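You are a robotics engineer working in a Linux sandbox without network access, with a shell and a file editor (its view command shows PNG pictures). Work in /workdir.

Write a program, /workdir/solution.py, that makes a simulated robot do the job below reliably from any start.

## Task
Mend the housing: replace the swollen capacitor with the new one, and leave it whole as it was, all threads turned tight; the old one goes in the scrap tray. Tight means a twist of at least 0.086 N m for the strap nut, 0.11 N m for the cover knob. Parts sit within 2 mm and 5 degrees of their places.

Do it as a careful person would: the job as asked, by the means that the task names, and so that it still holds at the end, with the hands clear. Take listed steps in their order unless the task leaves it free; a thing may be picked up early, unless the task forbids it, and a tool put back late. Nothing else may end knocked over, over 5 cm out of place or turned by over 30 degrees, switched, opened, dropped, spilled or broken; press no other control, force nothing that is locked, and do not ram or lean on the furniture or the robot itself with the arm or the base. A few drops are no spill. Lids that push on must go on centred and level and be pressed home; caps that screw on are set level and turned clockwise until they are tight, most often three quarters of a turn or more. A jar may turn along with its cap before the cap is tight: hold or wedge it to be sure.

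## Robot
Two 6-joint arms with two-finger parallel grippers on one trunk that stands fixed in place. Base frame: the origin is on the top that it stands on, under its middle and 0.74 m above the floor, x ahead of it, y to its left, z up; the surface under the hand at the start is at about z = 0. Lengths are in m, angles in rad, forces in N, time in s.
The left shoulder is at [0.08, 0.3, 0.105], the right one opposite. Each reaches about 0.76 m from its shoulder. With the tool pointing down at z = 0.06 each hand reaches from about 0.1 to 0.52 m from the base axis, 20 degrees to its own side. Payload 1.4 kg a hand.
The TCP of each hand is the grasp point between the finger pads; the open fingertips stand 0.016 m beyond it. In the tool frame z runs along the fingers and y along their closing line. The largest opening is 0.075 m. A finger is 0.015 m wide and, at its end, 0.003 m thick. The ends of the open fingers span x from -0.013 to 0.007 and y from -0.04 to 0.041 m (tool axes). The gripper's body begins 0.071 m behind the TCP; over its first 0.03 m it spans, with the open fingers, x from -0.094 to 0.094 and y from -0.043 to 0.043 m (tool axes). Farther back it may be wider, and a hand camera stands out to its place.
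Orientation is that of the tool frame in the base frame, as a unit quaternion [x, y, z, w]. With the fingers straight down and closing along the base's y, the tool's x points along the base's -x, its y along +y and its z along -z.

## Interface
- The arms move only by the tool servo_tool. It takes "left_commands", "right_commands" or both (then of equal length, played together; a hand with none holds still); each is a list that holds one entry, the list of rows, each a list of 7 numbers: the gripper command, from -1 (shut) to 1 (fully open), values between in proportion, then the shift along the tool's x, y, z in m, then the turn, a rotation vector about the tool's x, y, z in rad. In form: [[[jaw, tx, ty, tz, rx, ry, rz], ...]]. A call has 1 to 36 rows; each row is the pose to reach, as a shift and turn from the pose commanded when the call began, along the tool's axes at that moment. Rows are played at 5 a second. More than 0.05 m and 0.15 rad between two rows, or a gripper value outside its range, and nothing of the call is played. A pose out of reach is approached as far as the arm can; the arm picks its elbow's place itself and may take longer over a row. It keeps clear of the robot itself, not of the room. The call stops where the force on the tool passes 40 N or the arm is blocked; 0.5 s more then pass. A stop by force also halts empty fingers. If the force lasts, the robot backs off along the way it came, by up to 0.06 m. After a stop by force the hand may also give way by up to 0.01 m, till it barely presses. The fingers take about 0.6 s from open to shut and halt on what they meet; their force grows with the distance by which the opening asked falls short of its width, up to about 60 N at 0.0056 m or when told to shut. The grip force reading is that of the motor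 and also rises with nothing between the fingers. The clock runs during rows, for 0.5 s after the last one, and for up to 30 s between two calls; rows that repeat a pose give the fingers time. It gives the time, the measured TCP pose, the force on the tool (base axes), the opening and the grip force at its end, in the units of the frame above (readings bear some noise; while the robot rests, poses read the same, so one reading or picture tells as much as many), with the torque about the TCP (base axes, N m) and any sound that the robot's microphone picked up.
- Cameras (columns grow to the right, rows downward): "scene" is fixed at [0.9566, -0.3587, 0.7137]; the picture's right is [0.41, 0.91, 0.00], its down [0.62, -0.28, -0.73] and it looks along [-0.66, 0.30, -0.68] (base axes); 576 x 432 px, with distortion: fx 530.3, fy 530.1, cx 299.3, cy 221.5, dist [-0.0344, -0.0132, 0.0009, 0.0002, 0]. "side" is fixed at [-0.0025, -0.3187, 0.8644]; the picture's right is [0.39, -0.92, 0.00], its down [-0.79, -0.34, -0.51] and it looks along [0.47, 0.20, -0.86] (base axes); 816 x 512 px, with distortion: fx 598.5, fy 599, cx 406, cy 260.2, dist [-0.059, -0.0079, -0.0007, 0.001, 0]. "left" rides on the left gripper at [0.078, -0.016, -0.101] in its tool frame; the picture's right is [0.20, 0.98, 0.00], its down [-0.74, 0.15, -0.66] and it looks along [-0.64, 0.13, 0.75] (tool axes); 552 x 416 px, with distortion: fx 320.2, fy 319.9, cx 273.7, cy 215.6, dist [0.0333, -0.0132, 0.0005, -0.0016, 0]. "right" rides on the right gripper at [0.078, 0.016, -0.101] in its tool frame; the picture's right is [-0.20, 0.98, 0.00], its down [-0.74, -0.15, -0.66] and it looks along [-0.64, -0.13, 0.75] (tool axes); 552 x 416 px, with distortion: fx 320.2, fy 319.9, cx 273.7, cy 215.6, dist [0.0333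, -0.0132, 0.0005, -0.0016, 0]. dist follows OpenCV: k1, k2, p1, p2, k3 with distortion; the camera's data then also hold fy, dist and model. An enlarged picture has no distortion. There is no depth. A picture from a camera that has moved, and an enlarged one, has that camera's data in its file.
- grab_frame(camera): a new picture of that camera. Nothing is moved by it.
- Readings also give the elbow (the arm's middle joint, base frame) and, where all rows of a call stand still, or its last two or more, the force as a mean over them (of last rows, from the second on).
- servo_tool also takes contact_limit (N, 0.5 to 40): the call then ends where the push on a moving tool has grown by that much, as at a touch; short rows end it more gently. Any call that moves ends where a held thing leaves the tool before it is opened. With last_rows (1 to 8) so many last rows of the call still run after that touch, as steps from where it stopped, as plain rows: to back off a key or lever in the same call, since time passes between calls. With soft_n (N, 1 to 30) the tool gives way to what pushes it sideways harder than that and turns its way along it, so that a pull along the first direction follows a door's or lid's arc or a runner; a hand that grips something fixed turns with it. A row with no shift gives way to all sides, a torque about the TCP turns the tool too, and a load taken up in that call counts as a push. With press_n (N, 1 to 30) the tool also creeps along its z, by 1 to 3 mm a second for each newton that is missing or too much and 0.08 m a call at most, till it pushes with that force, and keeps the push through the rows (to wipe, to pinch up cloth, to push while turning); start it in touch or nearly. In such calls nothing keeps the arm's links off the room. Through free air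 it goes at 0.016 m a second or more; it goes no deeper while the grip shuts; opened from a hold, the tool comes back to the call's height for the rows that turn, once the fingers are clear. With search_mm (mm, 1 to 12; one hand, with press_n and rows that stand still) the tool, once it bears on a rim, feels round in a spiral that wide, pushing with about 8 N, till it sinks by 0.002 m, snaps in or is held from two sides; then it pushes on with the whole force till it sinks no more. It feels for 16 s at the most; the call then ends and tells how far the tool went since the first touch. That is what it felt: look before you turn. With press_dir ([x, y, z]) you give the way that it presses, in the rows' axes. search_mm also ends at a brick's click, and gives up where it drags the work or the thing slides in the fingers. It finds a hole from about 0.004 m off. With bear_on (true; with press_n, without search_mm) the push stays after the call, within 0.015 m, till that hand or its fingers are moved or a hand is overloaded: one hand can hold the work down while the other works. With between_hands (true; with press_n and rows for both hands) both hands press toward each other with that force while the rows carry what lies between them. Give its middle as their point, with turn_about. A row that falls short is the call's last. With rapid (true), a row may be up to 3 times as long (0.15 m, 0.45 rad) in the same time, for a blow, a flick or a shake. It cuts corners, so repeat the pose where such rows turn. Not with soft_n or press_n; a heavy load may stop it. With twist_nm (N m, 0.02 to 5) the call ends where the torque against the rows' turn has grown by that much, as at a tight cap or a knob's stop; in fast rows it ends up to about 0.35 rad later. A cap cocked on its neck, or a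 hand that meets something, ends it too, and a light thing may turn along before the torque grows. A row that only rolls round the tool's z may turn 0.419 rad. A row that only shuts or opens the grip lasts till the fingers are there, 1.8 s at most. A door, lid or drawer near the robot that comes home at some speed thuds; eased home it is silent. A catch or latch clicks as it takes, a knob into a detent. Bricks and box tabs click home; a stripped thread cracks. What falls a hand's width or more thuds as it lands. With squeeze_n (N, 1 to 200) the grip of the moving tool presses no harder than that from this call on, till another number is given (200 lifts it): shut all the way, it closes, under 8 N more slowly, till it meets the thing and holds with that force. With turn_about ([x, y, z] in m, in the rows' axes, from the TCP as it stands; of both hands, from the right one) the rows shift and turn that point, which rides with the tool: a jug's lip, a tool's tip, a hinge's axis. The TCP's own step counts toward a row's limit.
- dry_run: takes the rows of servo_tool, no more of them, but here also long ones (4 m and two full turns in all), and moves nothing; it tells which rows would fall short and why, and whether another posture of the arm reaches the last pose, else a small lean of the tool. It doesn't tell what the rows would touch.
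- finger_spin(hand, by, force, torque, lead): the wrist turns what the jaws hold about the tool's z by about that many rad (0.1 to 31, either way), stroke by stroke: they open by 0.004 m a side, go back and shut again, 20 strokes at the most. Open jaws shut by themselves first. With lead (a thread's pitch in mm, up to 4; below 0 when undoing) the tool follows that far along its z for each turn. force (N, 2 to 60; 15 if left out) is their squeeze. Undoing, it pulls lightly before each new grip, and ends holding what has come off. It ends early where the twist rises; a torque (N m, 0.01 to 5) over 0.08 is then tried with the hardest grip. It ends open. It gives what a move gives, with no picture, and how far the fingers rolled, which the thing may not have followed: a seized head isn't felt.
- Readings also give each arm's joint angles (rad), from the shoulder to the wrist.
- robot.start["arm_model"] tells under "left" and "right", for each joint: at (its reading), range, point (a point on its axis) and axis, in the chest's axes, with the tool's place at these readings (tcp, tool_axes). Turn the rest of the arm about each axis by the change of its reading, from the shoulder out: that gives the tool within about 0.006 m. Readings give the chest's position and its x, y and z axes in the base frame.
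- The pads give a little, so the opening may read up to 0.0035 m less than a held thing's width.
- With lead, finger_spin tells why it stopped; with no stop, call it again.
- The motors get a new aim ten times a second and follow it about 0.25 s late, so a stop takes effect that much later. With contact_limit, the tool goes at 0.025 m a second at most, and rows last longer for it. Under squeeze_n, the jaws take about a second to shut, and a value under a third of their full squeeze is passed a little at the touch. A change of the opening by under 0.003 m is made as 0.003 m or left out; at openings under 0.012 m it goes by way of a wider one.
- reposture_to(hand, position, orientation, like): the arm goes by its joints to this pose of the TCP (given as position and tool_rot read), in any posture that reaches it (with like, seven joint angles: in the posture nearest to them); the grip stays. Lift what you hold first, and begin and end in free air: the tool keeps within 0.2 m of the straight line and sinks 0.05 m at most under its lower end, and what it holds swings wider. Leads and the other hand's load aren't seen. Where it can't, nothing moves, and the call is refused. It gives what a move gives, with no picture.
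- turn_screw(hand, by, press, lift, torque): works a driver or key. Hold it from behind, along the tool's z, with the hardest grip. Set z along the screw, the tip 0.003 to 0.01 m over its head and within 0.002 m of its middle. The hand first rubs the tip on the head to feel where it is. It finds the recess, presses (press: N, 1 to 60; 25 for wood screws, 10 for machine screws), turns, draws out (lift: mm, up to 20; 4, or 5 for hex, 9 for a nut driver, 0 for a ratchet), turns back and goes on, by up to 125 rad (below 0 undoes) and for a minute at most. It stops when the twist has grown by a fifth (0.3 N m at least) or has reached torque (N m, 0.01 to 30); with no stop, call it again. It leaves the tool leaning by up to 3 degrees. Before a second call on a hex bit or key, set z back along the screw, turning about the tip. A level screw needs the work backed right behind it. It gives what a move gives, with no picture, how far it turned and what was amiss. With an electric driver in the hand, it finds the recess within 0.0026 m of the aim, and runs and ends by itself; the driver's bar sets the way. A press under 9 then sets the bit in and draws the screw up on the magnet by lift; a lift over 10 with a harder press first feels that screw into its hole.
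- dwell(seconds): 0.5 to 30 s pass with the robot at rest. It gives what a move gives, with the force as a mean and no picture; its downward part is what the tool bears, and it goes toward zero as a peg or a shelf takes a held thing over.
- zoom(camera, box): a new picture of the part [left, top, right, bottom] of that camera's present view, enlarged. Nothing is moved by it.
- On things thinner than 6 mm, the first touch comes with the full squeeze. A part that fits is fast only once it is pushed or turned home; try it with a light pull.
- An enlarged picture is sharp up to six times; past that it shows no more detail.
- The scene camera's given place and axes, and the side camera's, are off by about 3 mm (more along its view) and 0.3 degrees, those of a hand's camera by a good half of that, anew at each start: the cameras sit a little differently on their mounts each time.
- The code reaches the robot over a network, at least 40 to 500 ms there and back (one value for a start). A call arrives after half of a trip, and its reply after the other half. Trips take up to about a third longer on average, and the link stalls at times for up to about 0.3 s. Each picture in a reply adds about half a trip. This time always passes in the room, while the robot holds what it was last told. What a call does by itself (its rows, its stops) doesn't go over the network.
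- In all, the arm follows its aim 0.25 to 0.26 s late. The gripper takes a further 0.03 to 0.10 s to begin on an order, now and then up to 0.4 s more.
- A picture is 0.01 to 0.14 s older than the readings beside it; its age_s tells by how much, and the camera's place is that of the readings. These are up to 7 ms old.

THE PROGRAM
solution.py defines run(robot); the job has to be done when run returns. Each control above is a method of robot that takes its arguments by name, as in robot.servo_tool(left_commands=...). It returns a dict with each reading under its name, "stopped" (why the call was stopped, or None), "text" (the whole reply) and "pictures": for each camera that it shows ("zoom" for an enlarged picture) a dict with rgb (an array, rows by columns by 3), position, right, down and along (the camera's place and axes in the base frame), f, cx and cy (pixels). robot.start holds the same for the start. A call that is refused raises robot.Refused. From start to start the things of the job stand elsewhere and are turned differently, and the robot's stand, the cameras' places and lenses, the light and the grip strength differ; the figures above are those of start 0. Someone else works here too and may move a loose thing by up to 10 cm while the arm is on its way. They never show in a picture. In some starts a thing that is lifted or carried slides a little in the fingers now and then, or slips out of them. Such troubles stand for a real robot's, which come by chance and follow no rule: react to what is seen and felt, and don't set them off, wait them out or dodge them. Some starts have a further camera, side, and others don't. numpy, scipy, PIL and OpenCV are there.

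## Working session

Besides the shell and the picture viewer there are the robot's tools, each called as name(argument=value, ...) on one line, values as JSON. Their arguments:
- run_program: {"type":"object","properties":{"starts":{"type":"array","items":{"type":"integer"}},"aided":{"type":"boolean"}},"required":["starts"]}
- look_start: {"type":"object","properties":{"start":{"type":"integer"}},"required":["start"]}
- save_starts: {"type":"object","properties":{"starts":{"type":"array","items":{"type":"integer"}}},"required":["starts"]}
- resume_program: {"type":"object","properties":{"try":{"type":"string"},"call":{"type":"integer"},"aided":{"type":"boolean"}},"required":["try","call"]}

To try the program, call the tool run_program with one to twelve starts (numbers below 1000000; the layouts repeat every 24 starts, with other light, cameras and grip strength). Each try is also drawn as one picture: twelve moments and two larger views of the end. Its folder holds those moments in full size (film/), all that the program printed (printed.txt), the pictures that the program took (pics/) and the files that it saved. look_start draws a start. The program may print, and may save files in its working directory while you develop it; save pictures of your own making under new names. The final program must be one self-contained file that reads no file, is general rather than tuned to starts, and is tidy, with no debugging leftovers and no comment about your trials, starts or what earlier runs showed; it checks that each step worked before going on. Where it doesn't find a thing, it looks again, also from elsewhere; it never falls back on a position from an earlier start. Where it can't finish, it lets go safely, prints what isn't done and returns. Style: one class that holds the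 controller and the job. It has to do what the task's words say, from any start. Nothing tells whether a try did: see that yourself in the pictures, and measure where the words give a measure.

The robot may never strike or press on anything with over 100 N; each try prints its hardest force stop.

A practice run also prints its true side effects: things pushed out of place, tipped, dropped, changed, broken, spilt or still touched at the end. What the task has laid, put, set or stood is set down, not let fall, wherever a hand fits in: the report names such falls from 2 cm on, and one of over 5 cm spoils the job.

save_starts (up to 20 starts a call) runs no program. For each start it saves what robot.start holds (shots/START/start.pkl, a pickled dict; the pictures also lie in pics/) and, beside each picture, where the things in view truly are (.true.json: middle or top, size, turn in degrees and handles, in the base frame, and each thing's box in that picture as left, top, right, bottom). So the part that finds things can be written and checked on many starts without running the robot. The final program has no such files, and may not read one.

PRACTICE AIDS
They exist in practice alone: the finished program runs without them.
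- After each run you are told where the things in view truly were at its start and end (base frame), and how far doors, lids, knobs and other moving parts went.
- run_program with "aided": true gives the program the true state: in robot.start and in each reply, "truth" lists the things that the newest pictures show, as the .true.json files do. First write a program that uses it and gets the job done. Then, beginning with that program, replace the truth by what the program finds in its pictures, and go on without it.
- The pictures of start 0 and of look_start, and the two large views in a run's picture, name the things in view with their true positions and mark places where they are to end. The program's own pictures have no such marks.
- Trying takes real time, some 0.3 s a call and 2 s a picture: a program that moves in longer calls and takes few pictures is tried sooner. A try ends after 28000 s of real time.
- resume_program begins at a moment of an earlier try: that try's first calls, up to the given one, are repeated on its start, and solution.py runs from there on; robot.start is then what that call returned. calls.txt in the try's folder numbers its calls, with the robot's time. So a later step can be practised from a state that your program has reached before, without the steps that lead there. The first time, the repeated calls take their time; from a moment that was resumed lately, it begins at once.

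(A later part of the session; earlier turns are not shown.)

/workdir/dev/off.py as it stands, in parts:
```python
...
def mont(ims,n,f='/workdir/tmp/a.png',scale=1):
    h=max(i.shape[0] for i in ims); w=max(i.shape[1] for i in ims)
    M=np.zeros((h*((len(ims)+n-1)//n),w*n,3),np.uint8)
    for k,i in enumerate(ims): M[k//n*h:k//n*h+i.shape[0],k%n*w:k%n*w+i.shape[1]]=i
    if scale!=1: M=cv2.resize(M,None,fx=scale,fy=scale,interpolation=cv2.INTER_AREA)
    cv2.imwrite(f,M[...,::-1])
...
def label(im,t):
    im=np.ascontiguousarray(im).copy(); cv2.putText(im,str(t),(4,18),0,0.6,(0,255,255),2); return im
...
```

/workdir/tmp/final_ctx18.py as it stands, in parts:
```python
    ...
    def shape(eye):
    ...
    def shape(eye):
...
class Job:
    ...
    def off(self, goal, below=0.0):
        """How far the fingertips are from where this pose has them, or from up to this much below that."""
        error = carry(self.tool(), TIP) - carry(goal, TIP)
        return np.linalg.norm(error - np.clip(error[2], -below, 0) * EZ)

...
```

run_program(starts=[253,254,255,256,257,258,259,260,261,262,263,264])

```text
start 253: the program ran to its end; ended at 1190 s after 585 calls; force stops 0; side effects: none; picture: runs/073_start253/film.png
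truly, at the start (base frame, m): brown switch housing middle [0.308, 0.154, 0.049], turned -159.0 degrees; housing cover middle [0.308, 0.154, 0.052], turned -159.0 degrees; new capacitor middle [0.195, 0.159, 0.016], turned -117.0 degrees; cover knob middle [0.308, 0.154, 0.097], turned -159.0 degrees; scrap top [0.693, 0.075, 0.004], turned 180.0 degrees; switch housing leaflet middle [0.392, -0.115, 0.133], turned 174.0 degrees; spares board middle [0.121, 0.087, 0.01], turned 178.0 degrees; scrap tray middle [0.693, 0.075, 0.015], turned 180.0 degrees
truly, at the end (base frame, m): brown switch housing middle [0.307, 0.155, 0.049], turned -159.0 degrees; housing cover middle [0.307, 0.155, 0.052], turned -158.0 degrees; new capacitor middle [0.296, 0.184, 0.037], turned 21.0 degrees; cover knob middle [0.307, 0.155, 0.097], turned -19.0 degrees; swollen capacitor middle [0.7, 0.075, 0.014], turned -110.0 degrees; scrap top [0.693, 0.075, 0.004], turned 180.0 degrees; switch housing leaflet middle [0.392, -0.115, 0.133], turned 174.0 degrees; spares board middle [0.121, 0.087, 0.01], turned 178.0 degrees
The capacitor is replaced and the housing is closed and tight.

start 254: the program ran to its end; ended at 1029 s after 560 calls; force stops 0; side effects: none; picture: runs/073_start254/film.png
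truly, at the start (base frame, m): brown switch housing middle [0.375, 0.12, 0.049], turned -108.0 degrees; housing cover middle [0.375, 0.12, 0.052], turned -108.0 degrees; new capacitor middle [0.113, -0.002, 0.014], turned -173.0 degrees; cover knob middle [0.375, 0.12, 0.097], turned -108.0 degrees; scrap top [0.663, 0.097, 0.004], turned -159.0 degrees; switch housing leaflet middle [0.508, -0.113, 0.133], turned 178.0 degrees; scrap tray middle [0.663, 0.097, 0.015], turned -159.0 degrees; spares board middle [0.131, 0.077, 0.01], turned -175.0 degrees
truly, at the end (base frame, m): brown switch housing middle [0.374, 0.12, 0.049], turned -108.0 degrees; housing cover middle [0.374, 0.12, 0.052], turned -98.0 degrees; new capacitor middle [0.345, 0.129, 0.037], turned 72.0 degrees; cover knob middle [0.374, 0.12, 0.097], turned -19.0 degrees; swollen capacitor middle [0.674, 0.094, 0.014], turned -109.0 degrees; scrap top [0.663, 0.097, 0.004], turned -159.0 degrees; switch housing leaflet middle [0.508, -0.113, 0.133], turned 178.0 degrees; spares board middle [0.131, 0.077, 0.01], turned -175.0 degrees; scrap tray middle [0.663, 0.097, 0.015], turned -159.0 degrees
The capacitor is replaced and the housing is closed and tight.

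start 255: the program ran to its end; ended at 1197 s after 660 calls; force stops 0; side effects: none; picture: runs/073_start255/film.png
truly, at the start (base frame, m): brown switch housing middle [0.354, 0.233, 0.049], turned 163.0 degrees; housing cover middle [0.354, 0.233, 0.052], turned 163.0 degrees; new capacitor middle [0.186, 0.133, 0.021], turned -84.0 degrees; cover knob middle [0.354, 0.233, 0.097], turned 163.0 degrees; scrap top [0.648, 0.092, 0.004], turned 169.0 degrees; switch housing leaflet middle [0.386, -0.114, 0.133], turned -179.0 degrees; scrap tray middle [0.648, 0.092, 0.015], turned 169.0 degrees; spares board middle [0.14, 0.086, 0.01], turned -180.0 degrees
truly, at the end (base frame, m): brown switch housing middle [0.353, 0.234, 0.049], turned 163.0 degrees; capacitor strap middle [0.363, 0.264, 0.062], turned 163.0 degrees; housing cover middle [0.353, 0.234, 0.052], turned 162.0 degrees; new capacitor middle [0.363, 0.263, 0.037], turned 163.0 degrees; strap nut middle [0.392, 0.254, 0.064], turned -157.0 degrees; cover knob middle [0.353, 0.234, 0.097], turned -94.0 degrees; swollen capacitor middle [0.655, 0.088, 0.014], turned -112.0 degrees; scrap top [0.648, 0.092, 0.004], turned 169.0 degrees; switch housing leaflet middle [0.386, -0.114, 0.133], turned -179.0 degrees; spares board middle [0.14, 0.086, 0.01], turned -180.0 degrees; scrap tray middle [0.648, 0.092, 0.015], turned 169.0 degrees
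The capacitor is replaced and the housing is closed and tight.

start 256: the program ran to its end; ended at 1106 s after 622 calls; force stops 0; side effects: none; picture: runs/073_start256/film.png
truly, at the start (base frame, m): brown switch housing middle [0.376, -0.137, 0.049], turned -17.0 degrees; housing cover middle [0.376, -0.137, 0.052], turned -17.0 degrees; new capacitor middle [0.67, -0.077, 0.021], turned 40.0 degrees; cover knob middle [0.376, -0.137, 0.097], turned -17.0 degrees; scrap top [0.13, -0.075, 0.004], turned -9.0 degrees; switch housing leaflet middle [0.406, 0.135, 0.133], turned 8.0 degrees; scrap tray middle [0.13, -0.075, 0.015], turned -9.0 degrees; spares board middle [0.692, -0.102, 0.01], turned 36.0 degrees
truly, at the end (base frame, m): brown switch housing middle [0.374, -0.138, 0.049], turned -19.0 degrees; housing cover middle [0.374, -0.138, 0.052], turned -19.0 degrees; new capacitor middle [0.365, -0.167, 0.037], turned -19.0 degrees; cover knob middle [0.374, -0.138, 0.097], turned 53.0 degrees; swollen capacitor middle [0.128, -0.077, 0.023], turned -16.0 degrees; scrap top [0.13, -0.075, 0.004], turned -9.0 degrees; switch housing leaflet middle [0.406, 0.135, 0.133], turned 8.0 degrees; spares board middle [0.327, -0.337, 0.01], turned -53.0 degrees; scrap tray middle [0.13, -0.075, 0.015], turned -9.0 degrees
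The capacitor is replaced and the housing is closed and tight.

start 257: the program ran to its end; ended at 1244 s after 672 calls; force stops 0; side effects: none; picture: runs/073_start257/film.png
truly, at the start (base frame, m): brown switch housing middle [0.378, -0.184, 0.049], turned 69.0 degrees; housing cover middle [0.378, -0.184, 0.052], turned 69.0 degrees; new capacitor middle [0.696, -0.151, 0.013], turned -2.0 degrees; cover knob middle [0.378, -0.184, 0.097], turned 69.0 degrees; scrap top [0.145, -0.111, 0.004], turned 4.0 degrees; switch housing leaflet middle [0.461, 0.14, 0.133], turned -11.0 degrees; scrap tray middle [0.145, -0.111, 0.015], turned 4.0 degrees; spares board middle [0.705, -0.075, 0.01], turned 0.0 degrees
truly, at the end (base frame, m): brown switch housing middle [0.379, -0.184, 0.049], turned 69.0 degrees; housing cover middle [0.378, -0.184, 0.052], turned 66.0 degrees; new capacitor middle [0.408, -0.195, 0.037], turned 70.0 degrees; cover knob middle [0.379, -0.184, 0.097], turned -111.0 degrees; swollen capacitor middle [0.15, -0.11, 0.023], turned 158.0 degrees; scrap top [0.145, -0.111, 0.004], turned 4.0 degrees; switch housing leaflet middle [0.461, 0.14, 0.133], turned -11.0 degrees; scrap tray middle [0.145, -0.111, 0.015], turned 4.0 degrees
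The capacitor is replaced and the housing is closed and tight.

start 258: the program ran to its end; ended at 1119 s after 641 calls; force stops 0; side effects: none; picture: runs/073_start258/film.png
truly, at the start (base frame, m): brown switch housing middle [0.365, -0.094, 0.049], turned -37.0 degrees; housing cover middle [0.365, -0.094, 0.052], turned -37.0 degrees; new capacitor middle [0.678, -0.113, 0.021], turned -176.0 degrees; cover knob middle [0.365, -0.094, 0.097], turned -37.0 degrees; scrap top [0.154, -0.111, 0.004], turned -13.0 degrees; switch housing leaflet middle [0.45, 0.132, 0.133], turned -4.0 degrees; spares board middle [0.616, -0.086, 0.01], turned 19.0 degrees; scrap tray middle [0.154, -0.111, 0.015], turned -13.0 degrees
truly, at the end (base frame, m): brown switch housing middle [0.365, -0.094, 0.049], turned -37.0 degrees; housing cover middle [0.365, -0.094, 0.052], turned -32.0 degrees; new capacitor middle [0.346, -0.119, 0.037], turned 143.0 degrees; cover knob middle [0.365, -0.094, 0.097], turned 66.0 degrees; swollen capacitor middle [0.149, -0.114, 0.023], turned -25.0 degrees; scrap top [0.154, -0.111, 0.004], turned -13.0 degrees; switch housing leaflet middle [0.45, 0.132, 0.133], turned -4.0 degrees; scrap tray middle [0.154, -0.111, 0.015], turned -13.0 degrees; spares board middle [0.616, -0.086, 0.01], turned 19.0 degrees
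Trying again: the nut 2 slipped out of the fingers.
Trying again: the nut 2 has dropped back onto its seat.
Trying again: the cover slipped out of the fingers.
Trying again: the knob slipped out of the fingers.
The capacitor is replaced and the housing is closed and tight.

start 259: the program ran to its end; ended at 1082 s after 605 calls; force stops 0; side effects: none; picture: runs/073_start259/film.png
truly, at the start (base frame, m): brown switch housing middle [0.405, -0.245, 0.049], turned 20.0 degrees; housing cover middle [0.405, -0.245, 0.052], turned 20.0 degrees; new capacitor middle [0.712, -0.16, 0.014], turned -166.0 degrees; cover knob middle [0.405, -0.245, 0.097], turned 20.0 degrees; scrap top [0.209, -0.091, 0.004], turned -27.0 degrees; switch housing leaflet middle [0.467, 0.148, 0.133], turned 13.0 degrees; scrap tray middle [0.209, -0.091, 0.015], turned -27.0 degrees; spares board middle [0.657, -0.094, 0.01], turned 16.0 degrees
truly, at the end (base frame, m): brown switch housing middle [0.405, -0.245, 0.049], turned 20.0 degrees; housing cover middle [0.405, -0.245, 0.052], turned 22.0 degrees; cover knob middle [0.405, -0.245, 0.097], turned -158.0 degrees; swollen capacitor middle [0.207, -0.09, 0.023], turned -34.0 degrees; scrap top [0.209, -0.091, 0.004], turned -27.0 degrees; switch housing leaflet middle [0.467, 0.148, 0.133], turned 13.0 degrees; scrap tray middle [0.209, -0.091, 0.015], turned -27.0 degrees; spares board middle [0.657, -0.094, 0.01], turned 16.0 degrees
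The capacitor is replaced and the housing is closed and tight.

start 260: the program ran to its end; ended at 1191 s after 606 calls; force stops 0; side effects: none; picture: runs/073_start260/film.png
truly, at the start (base frame, m): brown switch housing middle [0.217, 0.06, 0.049], turned 150.0 degrees; housing cover middle [0.217, 0.06, 0.052], turned 150.0 degrees; new capacitor middle [-0.133, 0.098, 0.021], turned -120.0 degrees; cover knob middle [0.217, 0.06, 0.097], turned 150.0 degrees; scrap top [0.237, -0.227, 0.004], turned 152.0 degrees; scrap tray middle [0.237, -0.227, 0.015], turned 152.0 degrees; motor cover board middle [0.134, -0.304, -0.198], turned 135.0 degrees
truly, at the end (base frame, m): brown switch housing middle [0.217, 0.061, 0.049], turned 150.0 degrees; housing cover middle [0.217, 0.061, 0.052], turned 148.0 degrees; new capacitor middle [0.233, 0.087, 0.037], turned -31.0 degrees; cover knob middle [0.217, 0.061, 0.097], turned -160.0 degrees; swollen capacitor middle [0.219, -0.21, 0.014], turned -157.0 degrees; scrap top [0.237, -0.227, 0.004], turned 152.0 degrees; spares board middle [-0.106, 0.134, 0.01], turned 120.0 degrees; scrap tray middle [0.237, -0.227, 0.015], turned 152.0 degrees; switch housing leaflet middle [-0.179, -0.063, 0.133], turned 135.0 degrees
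The capacitor is replaced and the housing is closed and tight.

start 261: the program ran to its end; ended at 1188 s after 663 calls; force stops 0; side effects: none; picture: runs/073_start261/film.png
truly, at the start (base frame, m): brown switch housing middle [0.404, -0.184, 0.049], turned 3.0 degrees; housing cover middle [0.404, -0.184, 0.052], turned 3.0 degrees; new capacitor middle [0.709, -0.144, 0.01], turned -88.0 degrees; cover knob middle [0.404, -0.184, 0.097], turned 3.0 degrees; scrap top [0.194, -0.117, 0.004], turned -16.0 degrees; switch housing leaflet middle [0.442, 0.129, 0.133], turned 9.0 degrees; scrap tray middle [0.194, -0.117, 0.015], turned -16.0 degrees; spares board middle [0.611, -0.107, 0.01], turned 11.0 degrees
truly, at the end (base frame, m): brown switch housing middle [0.404, -0.184, 0.049], turned 3.0 degrees; housing cover middle [0.404, -0.185, 0.052], turned -6.0 degrees; new capacitor middle [0.406, -0.215, 0.037], turned 3.0 degrees; cover knob middle [0.404, -0.184, 0.097], turned 103.0 degrees; swollen capacitor middle [0.19, -0.121, 0.023], turned -36.0 degrees; scrap top [0.194, -0.117, 0.004], turned -16.0 degrees; switch housing leaflet middle [0.442, 0.129, 0.133], turned 9.0 degrees; scrap tray middle [0.194, -0.117, 0.015], turned -16.0 degrees; spares board middle [0.611, -0.107, 0.01], turned 11.0 degrees
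Trying again: the cover slipped out of the fingers.
Trying again: the cover has dropped back onto its seat.
Trying again: the strap slipped out of the fingers.
The capacitor is replaced and the housing is closed and tight.

start 262: the program ran to its end; ended at 1133 s after 629 calls; force stops 0; side effects: none; picture: runs/073_start262/film.png
truly, at the start (base frame, m): brown switch housing middle [0.381, 0.227, 0.049], turned 176.0 degrees; housing cover middle [0.381, 0.227, 0.052], turned 176.0 degrees; new capacitor middle [0.149, 0.129, 0.021], turned 12.0 degrees; cover knob middle [0.381, 0.227, 0.097], turned 176.0 degrees; scrap top [0.619, 0.069, 0.004], turned 153.0 degrees; switch housing leaflet middle [0.466, -0.153, 0.133], turned -177.0 degrees; scrap tray middle [0.619, 0.069, 0.015], turned 153.0 degrees; spares board middle [0.162, 0.084, 0.01], turned -170.0 degrees
truly, at the end (base frame, m): brown switch housing middle [0.381, 0.227, 0.049], turned 175.0 degrees; capacitor strap middle [0.383, 0.258, 0.062], turned 175.0 degrees; housing cover middle [0.381, 0.227, 0.052], turned -170.0 degrees; new capacitor middle [0.384, 0.258, 0.037], turned 175.0 degrees; cover knob middle [0.381, 0.227, 0.097], turned -76.0 degrees; swollen capacitor middle [0.607, 0.075, 0.014], turned -114.0 degrees; scrap top [0.619, 0.069, 0.004], turned 153.0 degrees; switch housing leaflet middle [0.466, -0.153, 0.133], turned -177.0 degrees; spares board middle [0.162, 0.084, 0.01], turned -170.0 degrees; scrap tray middle [0.619, 0.069, 0.015], turned 153.0 degrees
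The capacitor is replaced and the housing is closed and tight.

start 263: the program ran to its end; ended at 1204 s after 642 calls; force stops 0; side effects: none; picture: runs/073_start263/film.png
truly, at the start (base frame, m): brown switch housing middle [0.347, -0.234, 0.049], turned -7.0 degrees; housing cover middle [0.347, -0.234, 0.052], turned -7.0 degrees; new capacitor middle [0.709, -0.121, 0.023], turned 47.0 degrees; cover knob middle [0.347, -0.234, 0.097], turned -7.0 degrees; scrap top [0.18, -0.122, 0.004], turned -5.0 degrees; switch housing leaflet middle [0.334, 0.139, 0.133], turned 8.0 degrees; scrap tray middle [0.18, -0.122, 0.015], turned -5.0 degrees; spares board middle [0.676, -0.11, 0.01], turned 26.0 degrees
truly, at the end (base frame, m): brown switch housing middle [0.346, -0.235, 0.049], turned -7.0 degrees; housing cover middle [0.346, -0.235, 0.052], turned -10.0 degrees; new capacitor middle [0.343, -0.266, 0.037], turned -7.0 degrees; cover knob middle [0.346, -0.235, 0.097], turned 128.0 degrees; scrap top [0.18, -0.122, 0.004], turned -5.0 degrees; switch housing leaflet middle [0.334, 0.139, 0.133], turned 8.0 degrees; scrap tray middle [0.18, -0.122, 0.015], turned -5.0 degrees; spares board middle [0.663, -0.114, 0.01], turned 30.0 degrees
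The capacitor is replaced and the housing is closed and tight.

start 264: the program ran to its end; ended at 1153 s after 615 calls; force stops 0; side effects: none; picture: runs/073_start264/film.png
truly, at the start (base frame, m): brown switch housing middle [0.392, -0.092, 0.049], turned -34.0 degrees; housing cover middle [0.392, -0.092, 0.052], turned -34.0 degrees; new capacitor middle [0.641, -0.089, 0.021], turned -41.0 degrees; cover knob middle [0.392, -0.092, 0.097], turned -34.0 degrees; scrap top [0.198, -0.075, 0.004], turned 10.0 degrees; switch housing leaflet middle [0.487, 0.143, 0.133], turned -5.0 degrees; scrap tray middle [0.198, -0.075, 0.015], turned 10.0 degrees; spares board middle [0.686, -0.095, 0.01], turned 22.0 degrees
truly, at the end (base frame, m): brown switch housing middle [0.391, -0.092, 0.049], turned -35.0 degrees; housing cover middle [0.391, -0.092, 0.052], turned -35.0 degrees; new capacitor middle [0.374, -0.118, 0.037], turned -34.0 degrees; cover knob middle [0.391, -0.092, 0.097], turned 28.0 degrees; swollen capacitor middle [0.197, -0.078, 0.023], turned -31.0 degrees; scrap top [0.198, -0.075, 0.004], turned 10.0 degrees; switch housing leaflet middle [0.487, 0.143, 0.133], turned -5.0 degrees; scrap tray middle [0.198, -0.075, 0.015], turned 10.0 degrees
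The capacitor is replaced and the housing is closed and tight.
```

View /workdir/runs/073_start256/film.png

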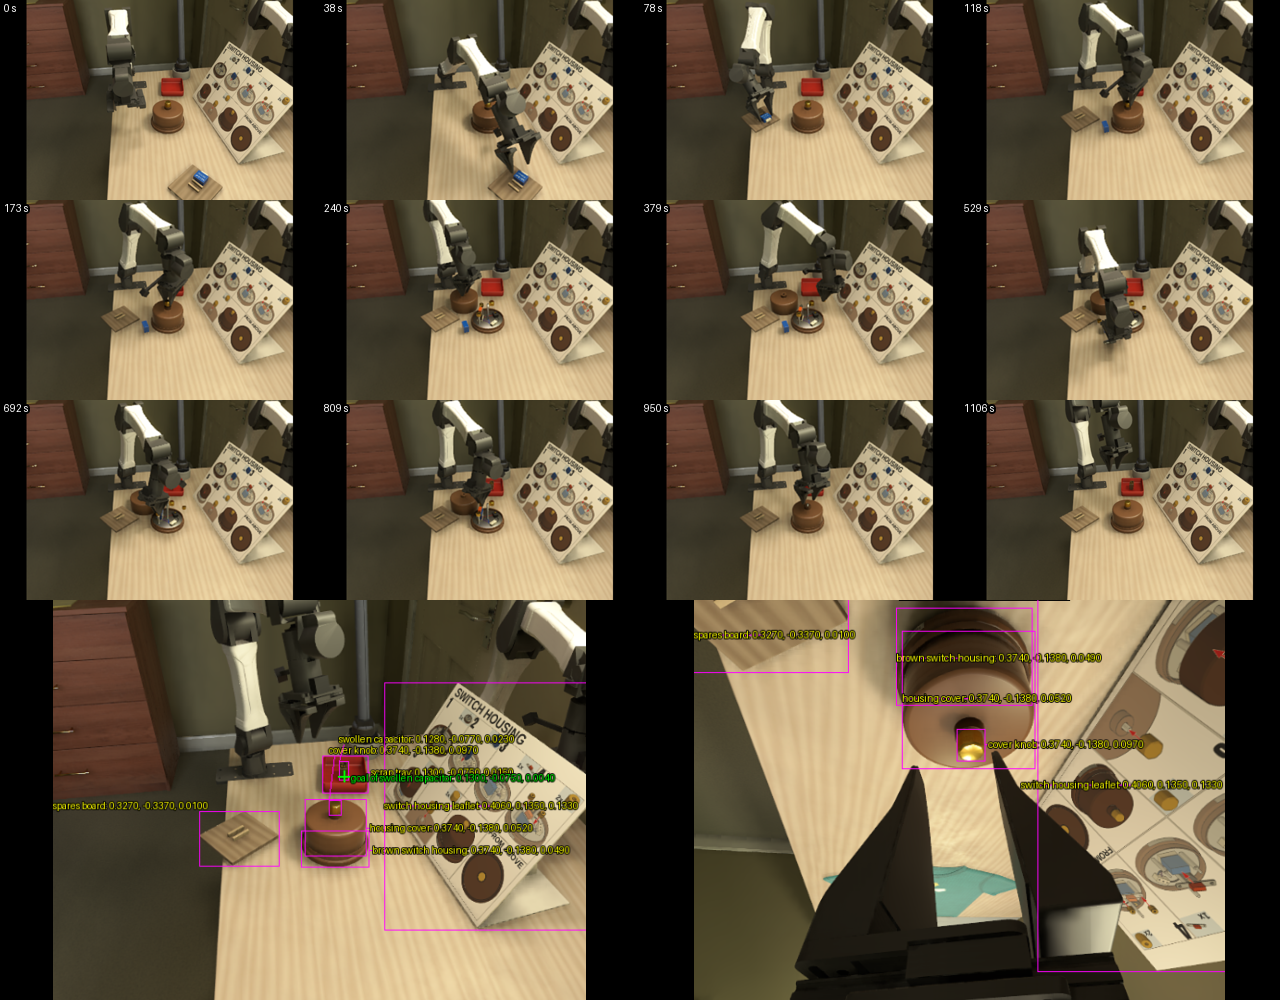

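View /workdir/runs/073_start263/film.png

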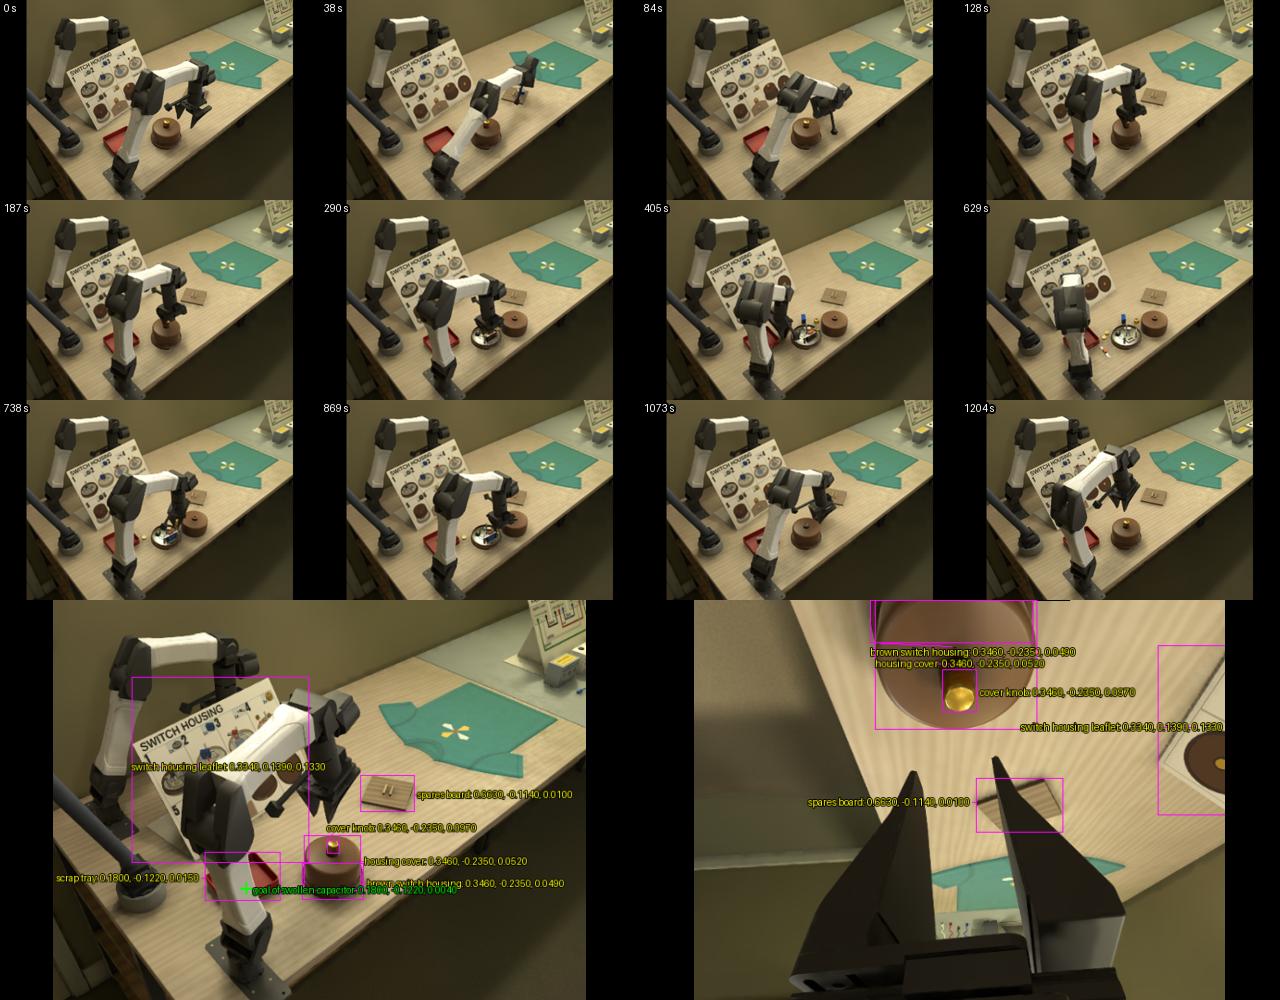

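```bash
cd /workdir && sed -n 1,60p runs/073_start256/calls.txt | tr '\n' ';' | cut -c1-1500; echo; ls runs/073_start256/pics | grep png | head -40 | tr '\n' ' '; python3 - <<'EOF'
exec(open('/workdir/dev/off.py').read())
fs=sorted(glob.glob('/workdir/runs/073_start256/pics/*.png'))
ims=[label(cv2.resize(cv2.imread(f)[...,::-1],(400,300),interpolation=cv2.INTER_AREA),f.split('/')[-1]) for f in fs[9:23]]
im=cv2.imread('/workdir/runs/073_start263/film/10_1073s.png')[...,::-1]; h,w=im.shape[:2]
ims.append(label(cv2.resize(im[int(h*.55):int(h*.85),int(w*.2):int(w*.5)],(400,300)),'263 1073s'))
im=cv2.imread('/workdir/runs/073_start256/film/02_78s.png')[...,::-1]; h,w=im.shape[:2]
ims.append(label(cv2.resize(im[int(h*.4):int(h*.75),int(w*.2):int(w*.55)],(400,300)),'256 78s'))
mont(ims,4)
EOF
```

```text
1 0.1 s grab_frame;2 0.3 s grab_frame;3 8.0 s servo_tool;4 9.6 s servo_tool;5 9.7 s zoom;6 9.8 s zoom;7 12.7 s servo_tool;8 12.8 s zoom;9 17.5 s servo_tool;10 17.5 s zoom;11 20.4 s servo_tool;12 20.5 s zoom;13 21.4 s servo_tool;14 25.4 s servo_tool;15 26.5 s dwell;16 26.6 s grab_frame;17 27.5 s zoom;18 29.6 s grab_frame;19 29.7 s grab_frame;20 32.9 s servo_tool;21 34.0 s dwell;22 37.7 s servo_tool;23 37.8 s zoom;24 38.9 s servo_tool;25 39.0 s zoom;26 39.9 s servo_tool;27 40.7 s servo_tool;28 41.9 s servo_tool;29 42.7 s servo_tool;30 48.3 s servo_tool;31 49.9 s servo_tool;32 50.0 s zoom;33 59.5 s servo_tool;34 60.6 s dwell;35 60.6 s zoom;36 61.7 s servo_tool;37 63.2 s servo_tool;38 64.0 s servo_tool;39 65.0 s servo_tool;40 66.6 s servo_tool;41 66.7 s zoom;42 67.6 s servo_tool;43 73.2 s servo_tool;44 73.3 s zoom;45 74.6 s servo_tool;46 74.7 s zoom;47 75.6 s servo_tool;48 76.4 s servo_tool;49 77.6 s servo_tool;50 78.4 s servo_tool;51 79.2 s servo_tool;52 80.0 s servo_tool;53 80.8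 s servo_tool;54 82.7 s servo_tool;55 84.2 s servo_tool;56 84.3 s zoom;57 89.3 s servo_tool;58 89.4 s zoom;59 90.7 s servo_tool;60 92.1 s servo_tool;

000_left.png 000_right.png 000_scene.png 000_side.png 001_scene.png 002_side.png 006_zoom.png 007_zoom.png 009_zoom.png 012_zoom.png 014_zoom.png 019_right.png 020_zoom.png 021_scene.png 022_side.png 027_zoom.png 029_zoom.png 038_zoom.png 042_zoom.png 049_zoom.png 053_zoom.png 055_zoom.png 067_zoom.png 070_zoom.png 077_zoom.png 080_zoom.png 090_zoom.png 107_zoom.png 123_zoom.png 132_zoom.png 145_zoom.png 153_zoom.png 165_zoom.png 174_zoom.png 176_zoom.png 179_zoom.png 181_zoom.png 184_zoom.png 194_zoom.png 209_zoom.png 
```

```bash
cd /workdir && cat src/f_plan.py; grep -n "^BOARD\|^RAIL\|def board_outline" -A8 src/d_parts.py | head -50
```

```text
    # -------------------------------------------------------------- planning moves

    def place(self, thing):
        frames = {"table": lambda: np.eye(4), "housing": self.housing, "hand": self.tool}
        return frames[thing.holder]() @ thing.local

    def middle(self, thing):
        return carry(self.place(thing), thing.kind.middle)

    def home(self, thing):
        return self.housing() @ thing.seat

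    def solids(self, thing, place=None):
        place = self.place(thing) if place is None else place
        return [(place @ local, size) for local, size in thing.kind.solids]

    def foot(self, arm):
        x, y, _ = arm.points[0] / MM
        return [brick(x, y, 80, 200, 0, 12), drum(x, y, 68, 0, 160)]

    def links(self, arm):
        return [(pose(point), np.array([LINK])) for point in link_points(chain(arm, self.joints(arm))[1])]

    def obstacles(self, ignored=None):
        """All that the working arm has to keep clear of; its own foot comes first."""
        idle = next(arm for arm in self.arms.values() if arm is not self.arm)
        hand = [(self.read_pose(idle) @ place, size) for place, size in (brick(-5, 0, 215, 140, -160, -35), brick(-20, 0, 85, 120, -35, 25))]
        mast = [(place, size + 0.015) for place, size in MAST]
        things = [thing for thing in self.things.values() if thing.holder != "hand" and thing is not ignored]
        return self.foot(self.arm) + self.foot(idle) + self.links(idle) + hand + mast + [solid for thing in things for solid in self.solids(thing)]

    def hand_points(self, opening):
        return self.arm.skin[:, :3] + self.arm.skin[:, 3:] * EY * opening / 2

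    def room(self, q, points, solids):
        """At this posture, how far these points of the hand and the arm's links stay from the solids and from the table."""
        tool, joints, _ = self.true_chain(q)
        points = carry(tool, points)
        return np.array([min(clearance(points, solids), clearance(link_points(joints), solids[2:], LINK + 0.03) - LINK), points[:, 2].min()])

    def admitted(self, goal, margin):
        """Whether the robot, which keeps the whole span of the fingers off its own foot, lets the hand come to this pose."""
        x, y, _ = self.arm.points[0] / MM
        return clearance(carry(goal, self.hand_points(WIDE)), [brick(x, y, 90, 210, 0, 60), drum(x, y, 68, 0, 160)]) > margin

    def access(self, goal, lift, opening, solids, margin, floor=2.5 * MM, elbow=0.0):
        """Whether the hand can come to goal in a straight line from this shift off it, with the elbow bent by at least this much."""
        points, need = self.hand_points(opening), (margin, floor)
        at_goal = carry(goal, points)
        q = self.joints_for(goal) if at_goal[:, 2].min() >= floor and clearance(at_goal, solids, margin) >= margin else None
        if q is None or q[2] < elbow or not self.admitted(goal, min(margin, 0.003) + 0.005):
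            return False
        path = self.straight(shifted(goal, lift), 0.015, goal, q, 0.03)
        if path is None or any(np.abs(step - posture).max() < 0.2 for step in path for posture in self.barred):
            return False
        return all((self.room(step, points, solids) >= need).all() for step in [q] + path)

    def between(self, goal, opening, solids):
        """How far the fingers stay from these solids as they shut from this opening."""
        return min(clearance(carry(goal, self.hand_points(gap)), solids) for gap in np.arange(opening, 0, -0.005))

    def within_reach(self, goal):
        """The goal, drawn in by the few millimetres that bring it and the way to it within the arm's reach."""
        options = (shifted(goal, -step * level(self.outward(goal[:3, 3]))) for step in np.arange(0, 0.011, 0.002))
        return next((option for option in options if self.straight(option, margin=0.02)), goal)

    def steepest(self, point, roll=0.0):
        """The most upright pose in which the hand comfortably reaches a point, or None."""
        out = self.outward(point)
        goals = (tool_down(point, out + roll, lean, out) for lean in np.arange(0, 1.5, 0.1))
        return next((goal for goal in goals if self.joints_for(goal, margin=0.06) is not None), None)

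    def detours(self, q):
        """Postures that lie above this one or nearer to the arm's base."""
        tool = self.true_chain(q)[0]
        point, out = tool[:3, 3], self.outward(tool[:3, 3])
        roll, base, radius = np.clip(wrap(facing(tool) - out), -1.8, 1.8), self.arm.points[0] * (1, 1, 0), self.reach(point)
        places = [(radius, point[2] + 0.05, roll), (min(radius, 0.5), 0.16, roll), (min(radius, 0.45), 0.23, roll), (0.25, 0.2, roll),
                  (0.3, 0.3, roll), (0.28, 0.42, roll), (0.15, 0.17, roll), (0.15, 0.17, np.copysign(1.5, roll)), (0.14, 0.24, 0)]
        goals = [self.steepest(base + distance * level(out) + height * EZ, turn) for distance, height, turn in places]
        goals += [shifted(tool, shift) for shift in (0.03 * EZ, 0.08 * EZ, 0.03 * EZ - 0.06 * level(out))]
        postures = [self.joints_for(goal) for goal in goals if goal is not None]
        return [posture for posture in postures if posture is not None]

    def route(self, goal, margin):
        """Joint readings along a way to this pose that keeps this margin from everything, or None."""
        start, end, solids, points = self.joints(), self.joints_for(goal, margin=0.01), self.obstacles(), self.hand_points(self.gap())
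        if end is None:
            return None
        if self.held:
            points = np.vstack([points, carry(self.held.local, self.held.kind.skin)])
        ends = [(self.true_chain(q)[0][:3, 3], self.room(q, points, solids) - MM) for q in (start, end)]

        def free(q):
            tip = self.true_chain(q)[0][:3, 3]
            need = np.min([room + 0.25 * max(0, np.linalg.norm(tip - at) - 0.035) for at, room in ends] + [(margin, 0.025)], axis=0)
            return (self.room(q, points, solids) >= need).all()

        @cache
        def clear(a, b):
            return all(map(free, np.linspace(nodes[a], nodes[b], 3 * len(self.sweep(nodes[a], nodes[b])) + 1)[1:]))

        nodes = np.array([start, end])
        if not clear(0, 1):
            nodes = np.array([start, end, *filter(free, self.detours(start) + self.detours(end))])
        lengths = np.linalg.norm((nodes[:, None] - nodes) * (1, 1, 1, 1, 1, 0.5), axis=2) + 0.05
        while (before := dijkstra(lengths, indices=0, return_predecessors=True)[1])[1] >= 0:
            legs = [(before[1], 1)]
            while legs[0][0]:
                legs.insert(0, (before[legs[0][0]], legs[0][0]))
            blocked = next((leg for leg in legs if not clear(*leg)), None)
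            if blocked is None:
                return [q for a, b in legs for q in self.sweep(nodes[a], nodes[b]) + [nodes[b]]][:-1]
            lengths[blocked] = np.inf
        return None

    def travel(self, goal):
        if self.approach([goal]) is None:
            raise Mishap("there is no clear way for the arm")

    def approach(self, goals, off=None):
        """Go to the first of these poses to which there is a clear way, or to the shift off(pose) from it; gives that pose or None."""
        for margin, options in zip((0.016, 0.007), tee(islice(goals, 8))):
            for goal in options:
                path = self.route(shifted(goal, off(goal)) if off else goal, margin)
                if path is not None:
                    self.play(path)
                    return goal
        return None

    def unscreened(self, goal, point, solids):
        """Whether the hand's camera, in this pose, has a clear view of a point past these solids."""
        return clearance(np.linspace(point, carry(goal, self.arm.mount[:3, 3]), 14)[2:], solids) > 0.012

    def vantages(self, point, distance, rolls=ROLLS):
        """Poses from which the hand's camera looks down on a point from beyond the fingertips, the best first."""
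        out, solids, options = self.outward(point), self.obstacles(), []
        for roll in rolls:
            for lean in np.arange(0.0, 1.3, 0.12):
                goal = tool_down(point, out + roll, lean, out) @ pose((max(-0.005, 0.4 * distance - 0.06), 0, -distance))
                if self.access(goal, CENTRE, WIDE, solids, 0.02) and carry(goal, self.hand_points(WIDE))[:, 2].min() > 0.035:
                    steepness = unit((goal @ self.arm.mount)[:3, 3] - point)[2]
                    options.append((steepness - 0.06 * abs(roll) + 0.4 * self.unscreened(goal, point, solids), goal))
                    break
        return [goal for _, goal in sorted(options, key=lambda option: -option[0])]

    def depth_within(self, region):
        """For each cell of the table, how far it lies inside a region of cells."""
        return cv2.distanceTransform(region.reshape(int(len(region) ** 0.5), -1).astype(np.uint8), cv2.DIST_L2, 5).ravel() * 0.005

    def workspace(self):
        """The cells of the table from which the hand can take things: in its reach, and not behind the mast."""
        base, span = self.arm.points[0] * (1, 1, 0), self.reach(self.cells)
        rays = self.cells - base
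        nearest = base + (rays @ -base / (span ** 2 + 1e-9)).clip(0, 1)[:, None] * rays
        return (np.linalg.norm(nearest, axis=1) > 0.1) & (self.reach(self.cells * (1, -1, 1)) > 0.12) & (span > 0.1) & (span < 0.57)

    def spots(self, thing, near):
        """Bare places on the table where this thing can be left, first those that are handy and far from the edge."""
        room = inland = self.depth_within(self.bare)
        radius, span = np.linalg.norm(thing.kind.size[:2]) / 2 if thing.kind.period else thing.kind.size[0] / 2, self.reach(self.cells)
        usable = (room > radius + 0.012) & (span > 0.15) & (span < 0.5)
        points, room, span = self.cells[usable], room[usable], span[usable]
        for solid in self.obstacles(thing) + [solid for name, (_, solids) in self.reserved.items() if name != thing.name for solid in solids]:
            room = np.min([room] + [distances(points + height * EZ, solid) for height in (0.002, 0.02, 0.07)], axis=0)
        room -= radius
        scores = 2 * room.clip(max=0.045) - np.linalg.norm(points - near * (1, 1, 0), axis=1) - 2 * (np.abs(span - 0.3) - 0.06).clip(0)
        scores += 1.5 * self.depth_within(self.workspace())[usable].clip(max=0.1) + 2 * inland[usable].clip(max=0.14)
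        return points[peaks(points, np.where(room > 0.014, scores, -np.inf), 0.03, -np.inf, 40)] if len(points) else points

    def landings(self, thing, grip, up, spots, opening, margin=0.008):
        """Poses in which the hand can leave a thing that it holds at grip on these spots, with its own direction up pointing up."""
        solids, hand = self.obstacles(thing), raising(up) @ grip[:3, :3]
        keep_clear = [points for name, (points, _) in self.reserved.items() if name != thing.name and len(points)]
        for spot in spots:
            for roll in np.r_[ROLLS, 2.05, -2.05]:
                turn = rot(EZ * (self.outward(spot) + roll - facing(hand))) @ raising(up)
                place = resting(thing.kind, turn, spot)
                if any(clearance(points, self.solids(thing, place)) < 0.012 for points in keep_clear):
                    break
                goal = place @ grip
                if self.access(goal, self.backing(goal), opening, solids, margin, 0):
                    yield goal

    def standings(self, thing, grip, spots, opening, margin=0.008):
        """Poses in which the hand can leave a thing so that it stands, leaning it as little as keeps the hand off the table."""
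        for tilt in thing.kind.tilts:
            up = unit(EZ - np.tan(tilt) * unit(grip[:3, 2] * (1, 1, 0)))
            if -grip[:3, 2] @ up > np.cos(50 * DEG) and (carry(grip, self.hand_points(opening)) @ up).min() > (thing.kind.skin @ up).min():
                yield from self.landings(thing, grip, up, spots, opening, margin)

    def backing(self, goal):
        """The shift by which the hand draws back from a thing on the table."""
        return 0.042 * unit(EZ - 0.6 * goal[:3, 2])

    def holds(self, thing, place, leans=None):
        """Poses in which the hand holds an upright thing as it has to for fitting it."""
        point = carry(place, thing.kind.hold * EZ)
        yaws = heading(place[:3, 1]) + np.array([0, np.pi]) if thing.kind.period else self.outward(point) + ROLLS
        return (tip_at(point, yaw, lean) for lean in leans or thing.kind.leans for yaw in yaws)

    def fits_seat(self, thing, goal, margin=0.2 * MM):
        """Whether the hand can bring the thing to its seat, or take it from there, in this pose."""
        kind = thing.kind
        return self.access(goal, (max(kind.entry + 0.008, HOVER) + kind.rest) * EZ, kind.opening, self.obstacles(thing), margin)

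    def turning_range(self, thing):
        """The lean, and the first and last yaw, of the longest stroke round a thread that has room to spare at both its ends."""
        point = carry(self.home(thing), thing.kind.hold * EZ)
        yaws, best = self.outward(point) + np.linspace(-1.85, 1.85, 21), (0.5, None)
        for rank, lean in enumerate(thing.kind.leans):
            first = None
            for yaw in yaws:
                if self.fits_seat(thing, tip_at(point, yaw, lean), 3.5 * MM):
                    first = yaw if first is None else first
                    best = max(best, (yaw - first - 0.3 * rank, (lean, first, yaw)), key=lambda entry: entry[0])
                elif not self.fits_seat(thing, tip_at(point, yaw, lean)):
                    first = None
            if best[0] > 3.4 - 0.3 * rank:
                break
        if best[1] is None:
            raise Unfinished(f"the hand has no room to turn the {thing.name}")
        return best[1]

    def pinches(self, thing):
        """The lines along which the fingers may close on a thing as it lies: point, direction and width."""
        place, kind = self.place(thing), thing.kind
        waist, middle, down = carry(place, kind.hold * EZ if place[2, 2] > 0.8 else kind.waist), self.middle(thing), -place[:3, 2]
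        around = [level(self.outward(middle) + turn) for turn in np.arange(8) * np.pi / 4]
        if kind is STRAP and down[2] > 0.8:
            return [(carry(place, 0.002 * EZ), place[:3, 1], kind.size[1])]
        if kind.period:
            lines = zip((waist, waist, middle), place[:3, :3].T, (kind.width, kind.solids[-1][1][1], kind.size[2]))
            return [line for line in lines if abs(line[1][2]) < 0.5]
        if kind is COVER and down[2] > 0.8:
            return [(carry(place, 0.008 * EZ) + 0.061 * unit(axis - axis @ down * down), axis, 0.004) for axis in around]
        if abs(down[2]) > 0.8:
            return [(waist, axis, kind.width) for axis in around[:4]]
        return [(waist, unit(np.cross(EZ, down)), kind.width), (middle, down, kind.size[2])][:1 if kind is COVER else 2]

    def rough_grips(self, thing):
        """Ways to pick up a thing as it lies: pose, width and opening, with those first that let the hand stand it up."""
        down, options = -self.place(thing)[:3, 2], []
        skews, leans = np.array([0, 8, -8, 16, -16, 23, -23, 30, -30]) * DEG, np.array([0, 10, 20, 28, 34, 40, 45, 49, 51, 53, 56, 58]) * DEG
        if down[2] > 0.8:
            skews, leans = skews[:1], np.r_[leans, -leans[4:7]]
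        for (point, axis, width), side, skew, lean in product(self.pinches(thing), (1, -1), skews, leans):
            yaw = heading(axis) + side * np.pi / 2 + skew
            hand = rot(-level(yaw) * side * np.arcsin(axis[2]) / 2) @ tool_down(CENTRE, yaw, lean)[:3, :3]
            slant = np.arccos(np.clip(hand[:, 2] @ down, -1, 1))
            cost = abs(slant - 39 * DEG) if slant < 42 * DEG else 0.5 + 0.3 * lean + 0.3 * (level(yaw) @ down < -0.7)
            cost = {1: abs(slant - (170 if thing.kind is STRAP else 134) * DEG), -1: abs(lean - 0.2)}.get(int(down[2] / 0.8), cost) + 2 * abs(skew)
            for rise, short in product((0.003, 0.006, 0.009), (0.0, 0.007)):
                goal = pose(point + rise * EZ - short * level(yaw) - 0.009 * hand[:, 2], hand)
                options.append((cost + 30 * rise + 80 * short, goal, width, min(WIDE, width + 0.016 + 0.025 * abs(skew))))
        return [option[1:] for option in sorted(options, key=lambda option: option[0])]
98:def board_outline(eye):
99-    return np.vstack([block(*PLANK, eye, 1, 0.7 * MM, spacing=3 * MM)] + [block(*rail, eye, 0, 0.5 * MM) for rail in RAILS])
100-
101-
102-def leaflet_marks():
103-    """Points on the leaflet's face, weighted by how dark its drawings make them."""
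104-    x, y = np.meshgrid(np.linspace(-195, 195, 16), np.linspace(12, 285, 11))
105-    drawings = [(-152, 75, 37, 1), (50, 70, 44, 1), (151, 67, 45, 1), (-51, 38, 42, 0.5), (-152, 186, 40, 0.7),
106-                (-51, 186, 38, 0.5), (50, 186, 38, 0.4), (151, 186, 38, 0.35)]
--
133:BOARD = kind(board_outline, [PLANK, *RAILS], "board", (36, 100), np.pi)
134-LEAFLET = kind(None, [(SHEET @ pose((0, 0.152, -0.005)), np.array([0.44, 0.325, 0.03])), brick(0, 45, 300, 120, 0, 150)])
135-COVER = part(cover_outline, [drum(0, 0, 62.2, 0, 56), drum(0, 0, 58, 56, 60), drum(0, 0, 14, 60, 72)], "brown", (36, 90), 0,
136-             68.4, 68.4, 28, 50, 45, (0.3, 0.38, 0.46, 0.54), 81)
137-KNOB = part(knob_outline, [drum(0, 0, 12.5, 0, 18)], "brass", (7, 21), 0, 8.5, 8.7, 24, 34, 20, (0.22, 0.3, 0.12, 0.4), 9, 7.5, 1.25, 0.25)
138-NUT = part(nut_outline, [drum(0, 0, 8.7, 0, 12)], "brass", (5, 15), 0, 9.4, 7.7, 17, 24, 20, (0.22, 0.3, 0.12, 0.4), 10.3, 5.1, 0.8, 0.2)
139-STRAP = part(strap_outline, [PLATE, STRAP_GRIP], "red", (5, 19), np.pi, 8.7, 13.7, 23.5, 32, 25, (0.1, 0.2, 0.3, 0.0, 0.4), 12.6)
140-CAPACITOR = part(capacitor_outline, [PLUG, CAN], "blue", (9, 30), np.pi, 31, 24.7, 37.5, 42.5, 40, (0.1, 0.2, 0.3, 0.0, 0.4), 5.8)
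141-SWOLLEN = SimpleNamespace(**{**vars(CAPACITOR), "colour": "soot"})
```

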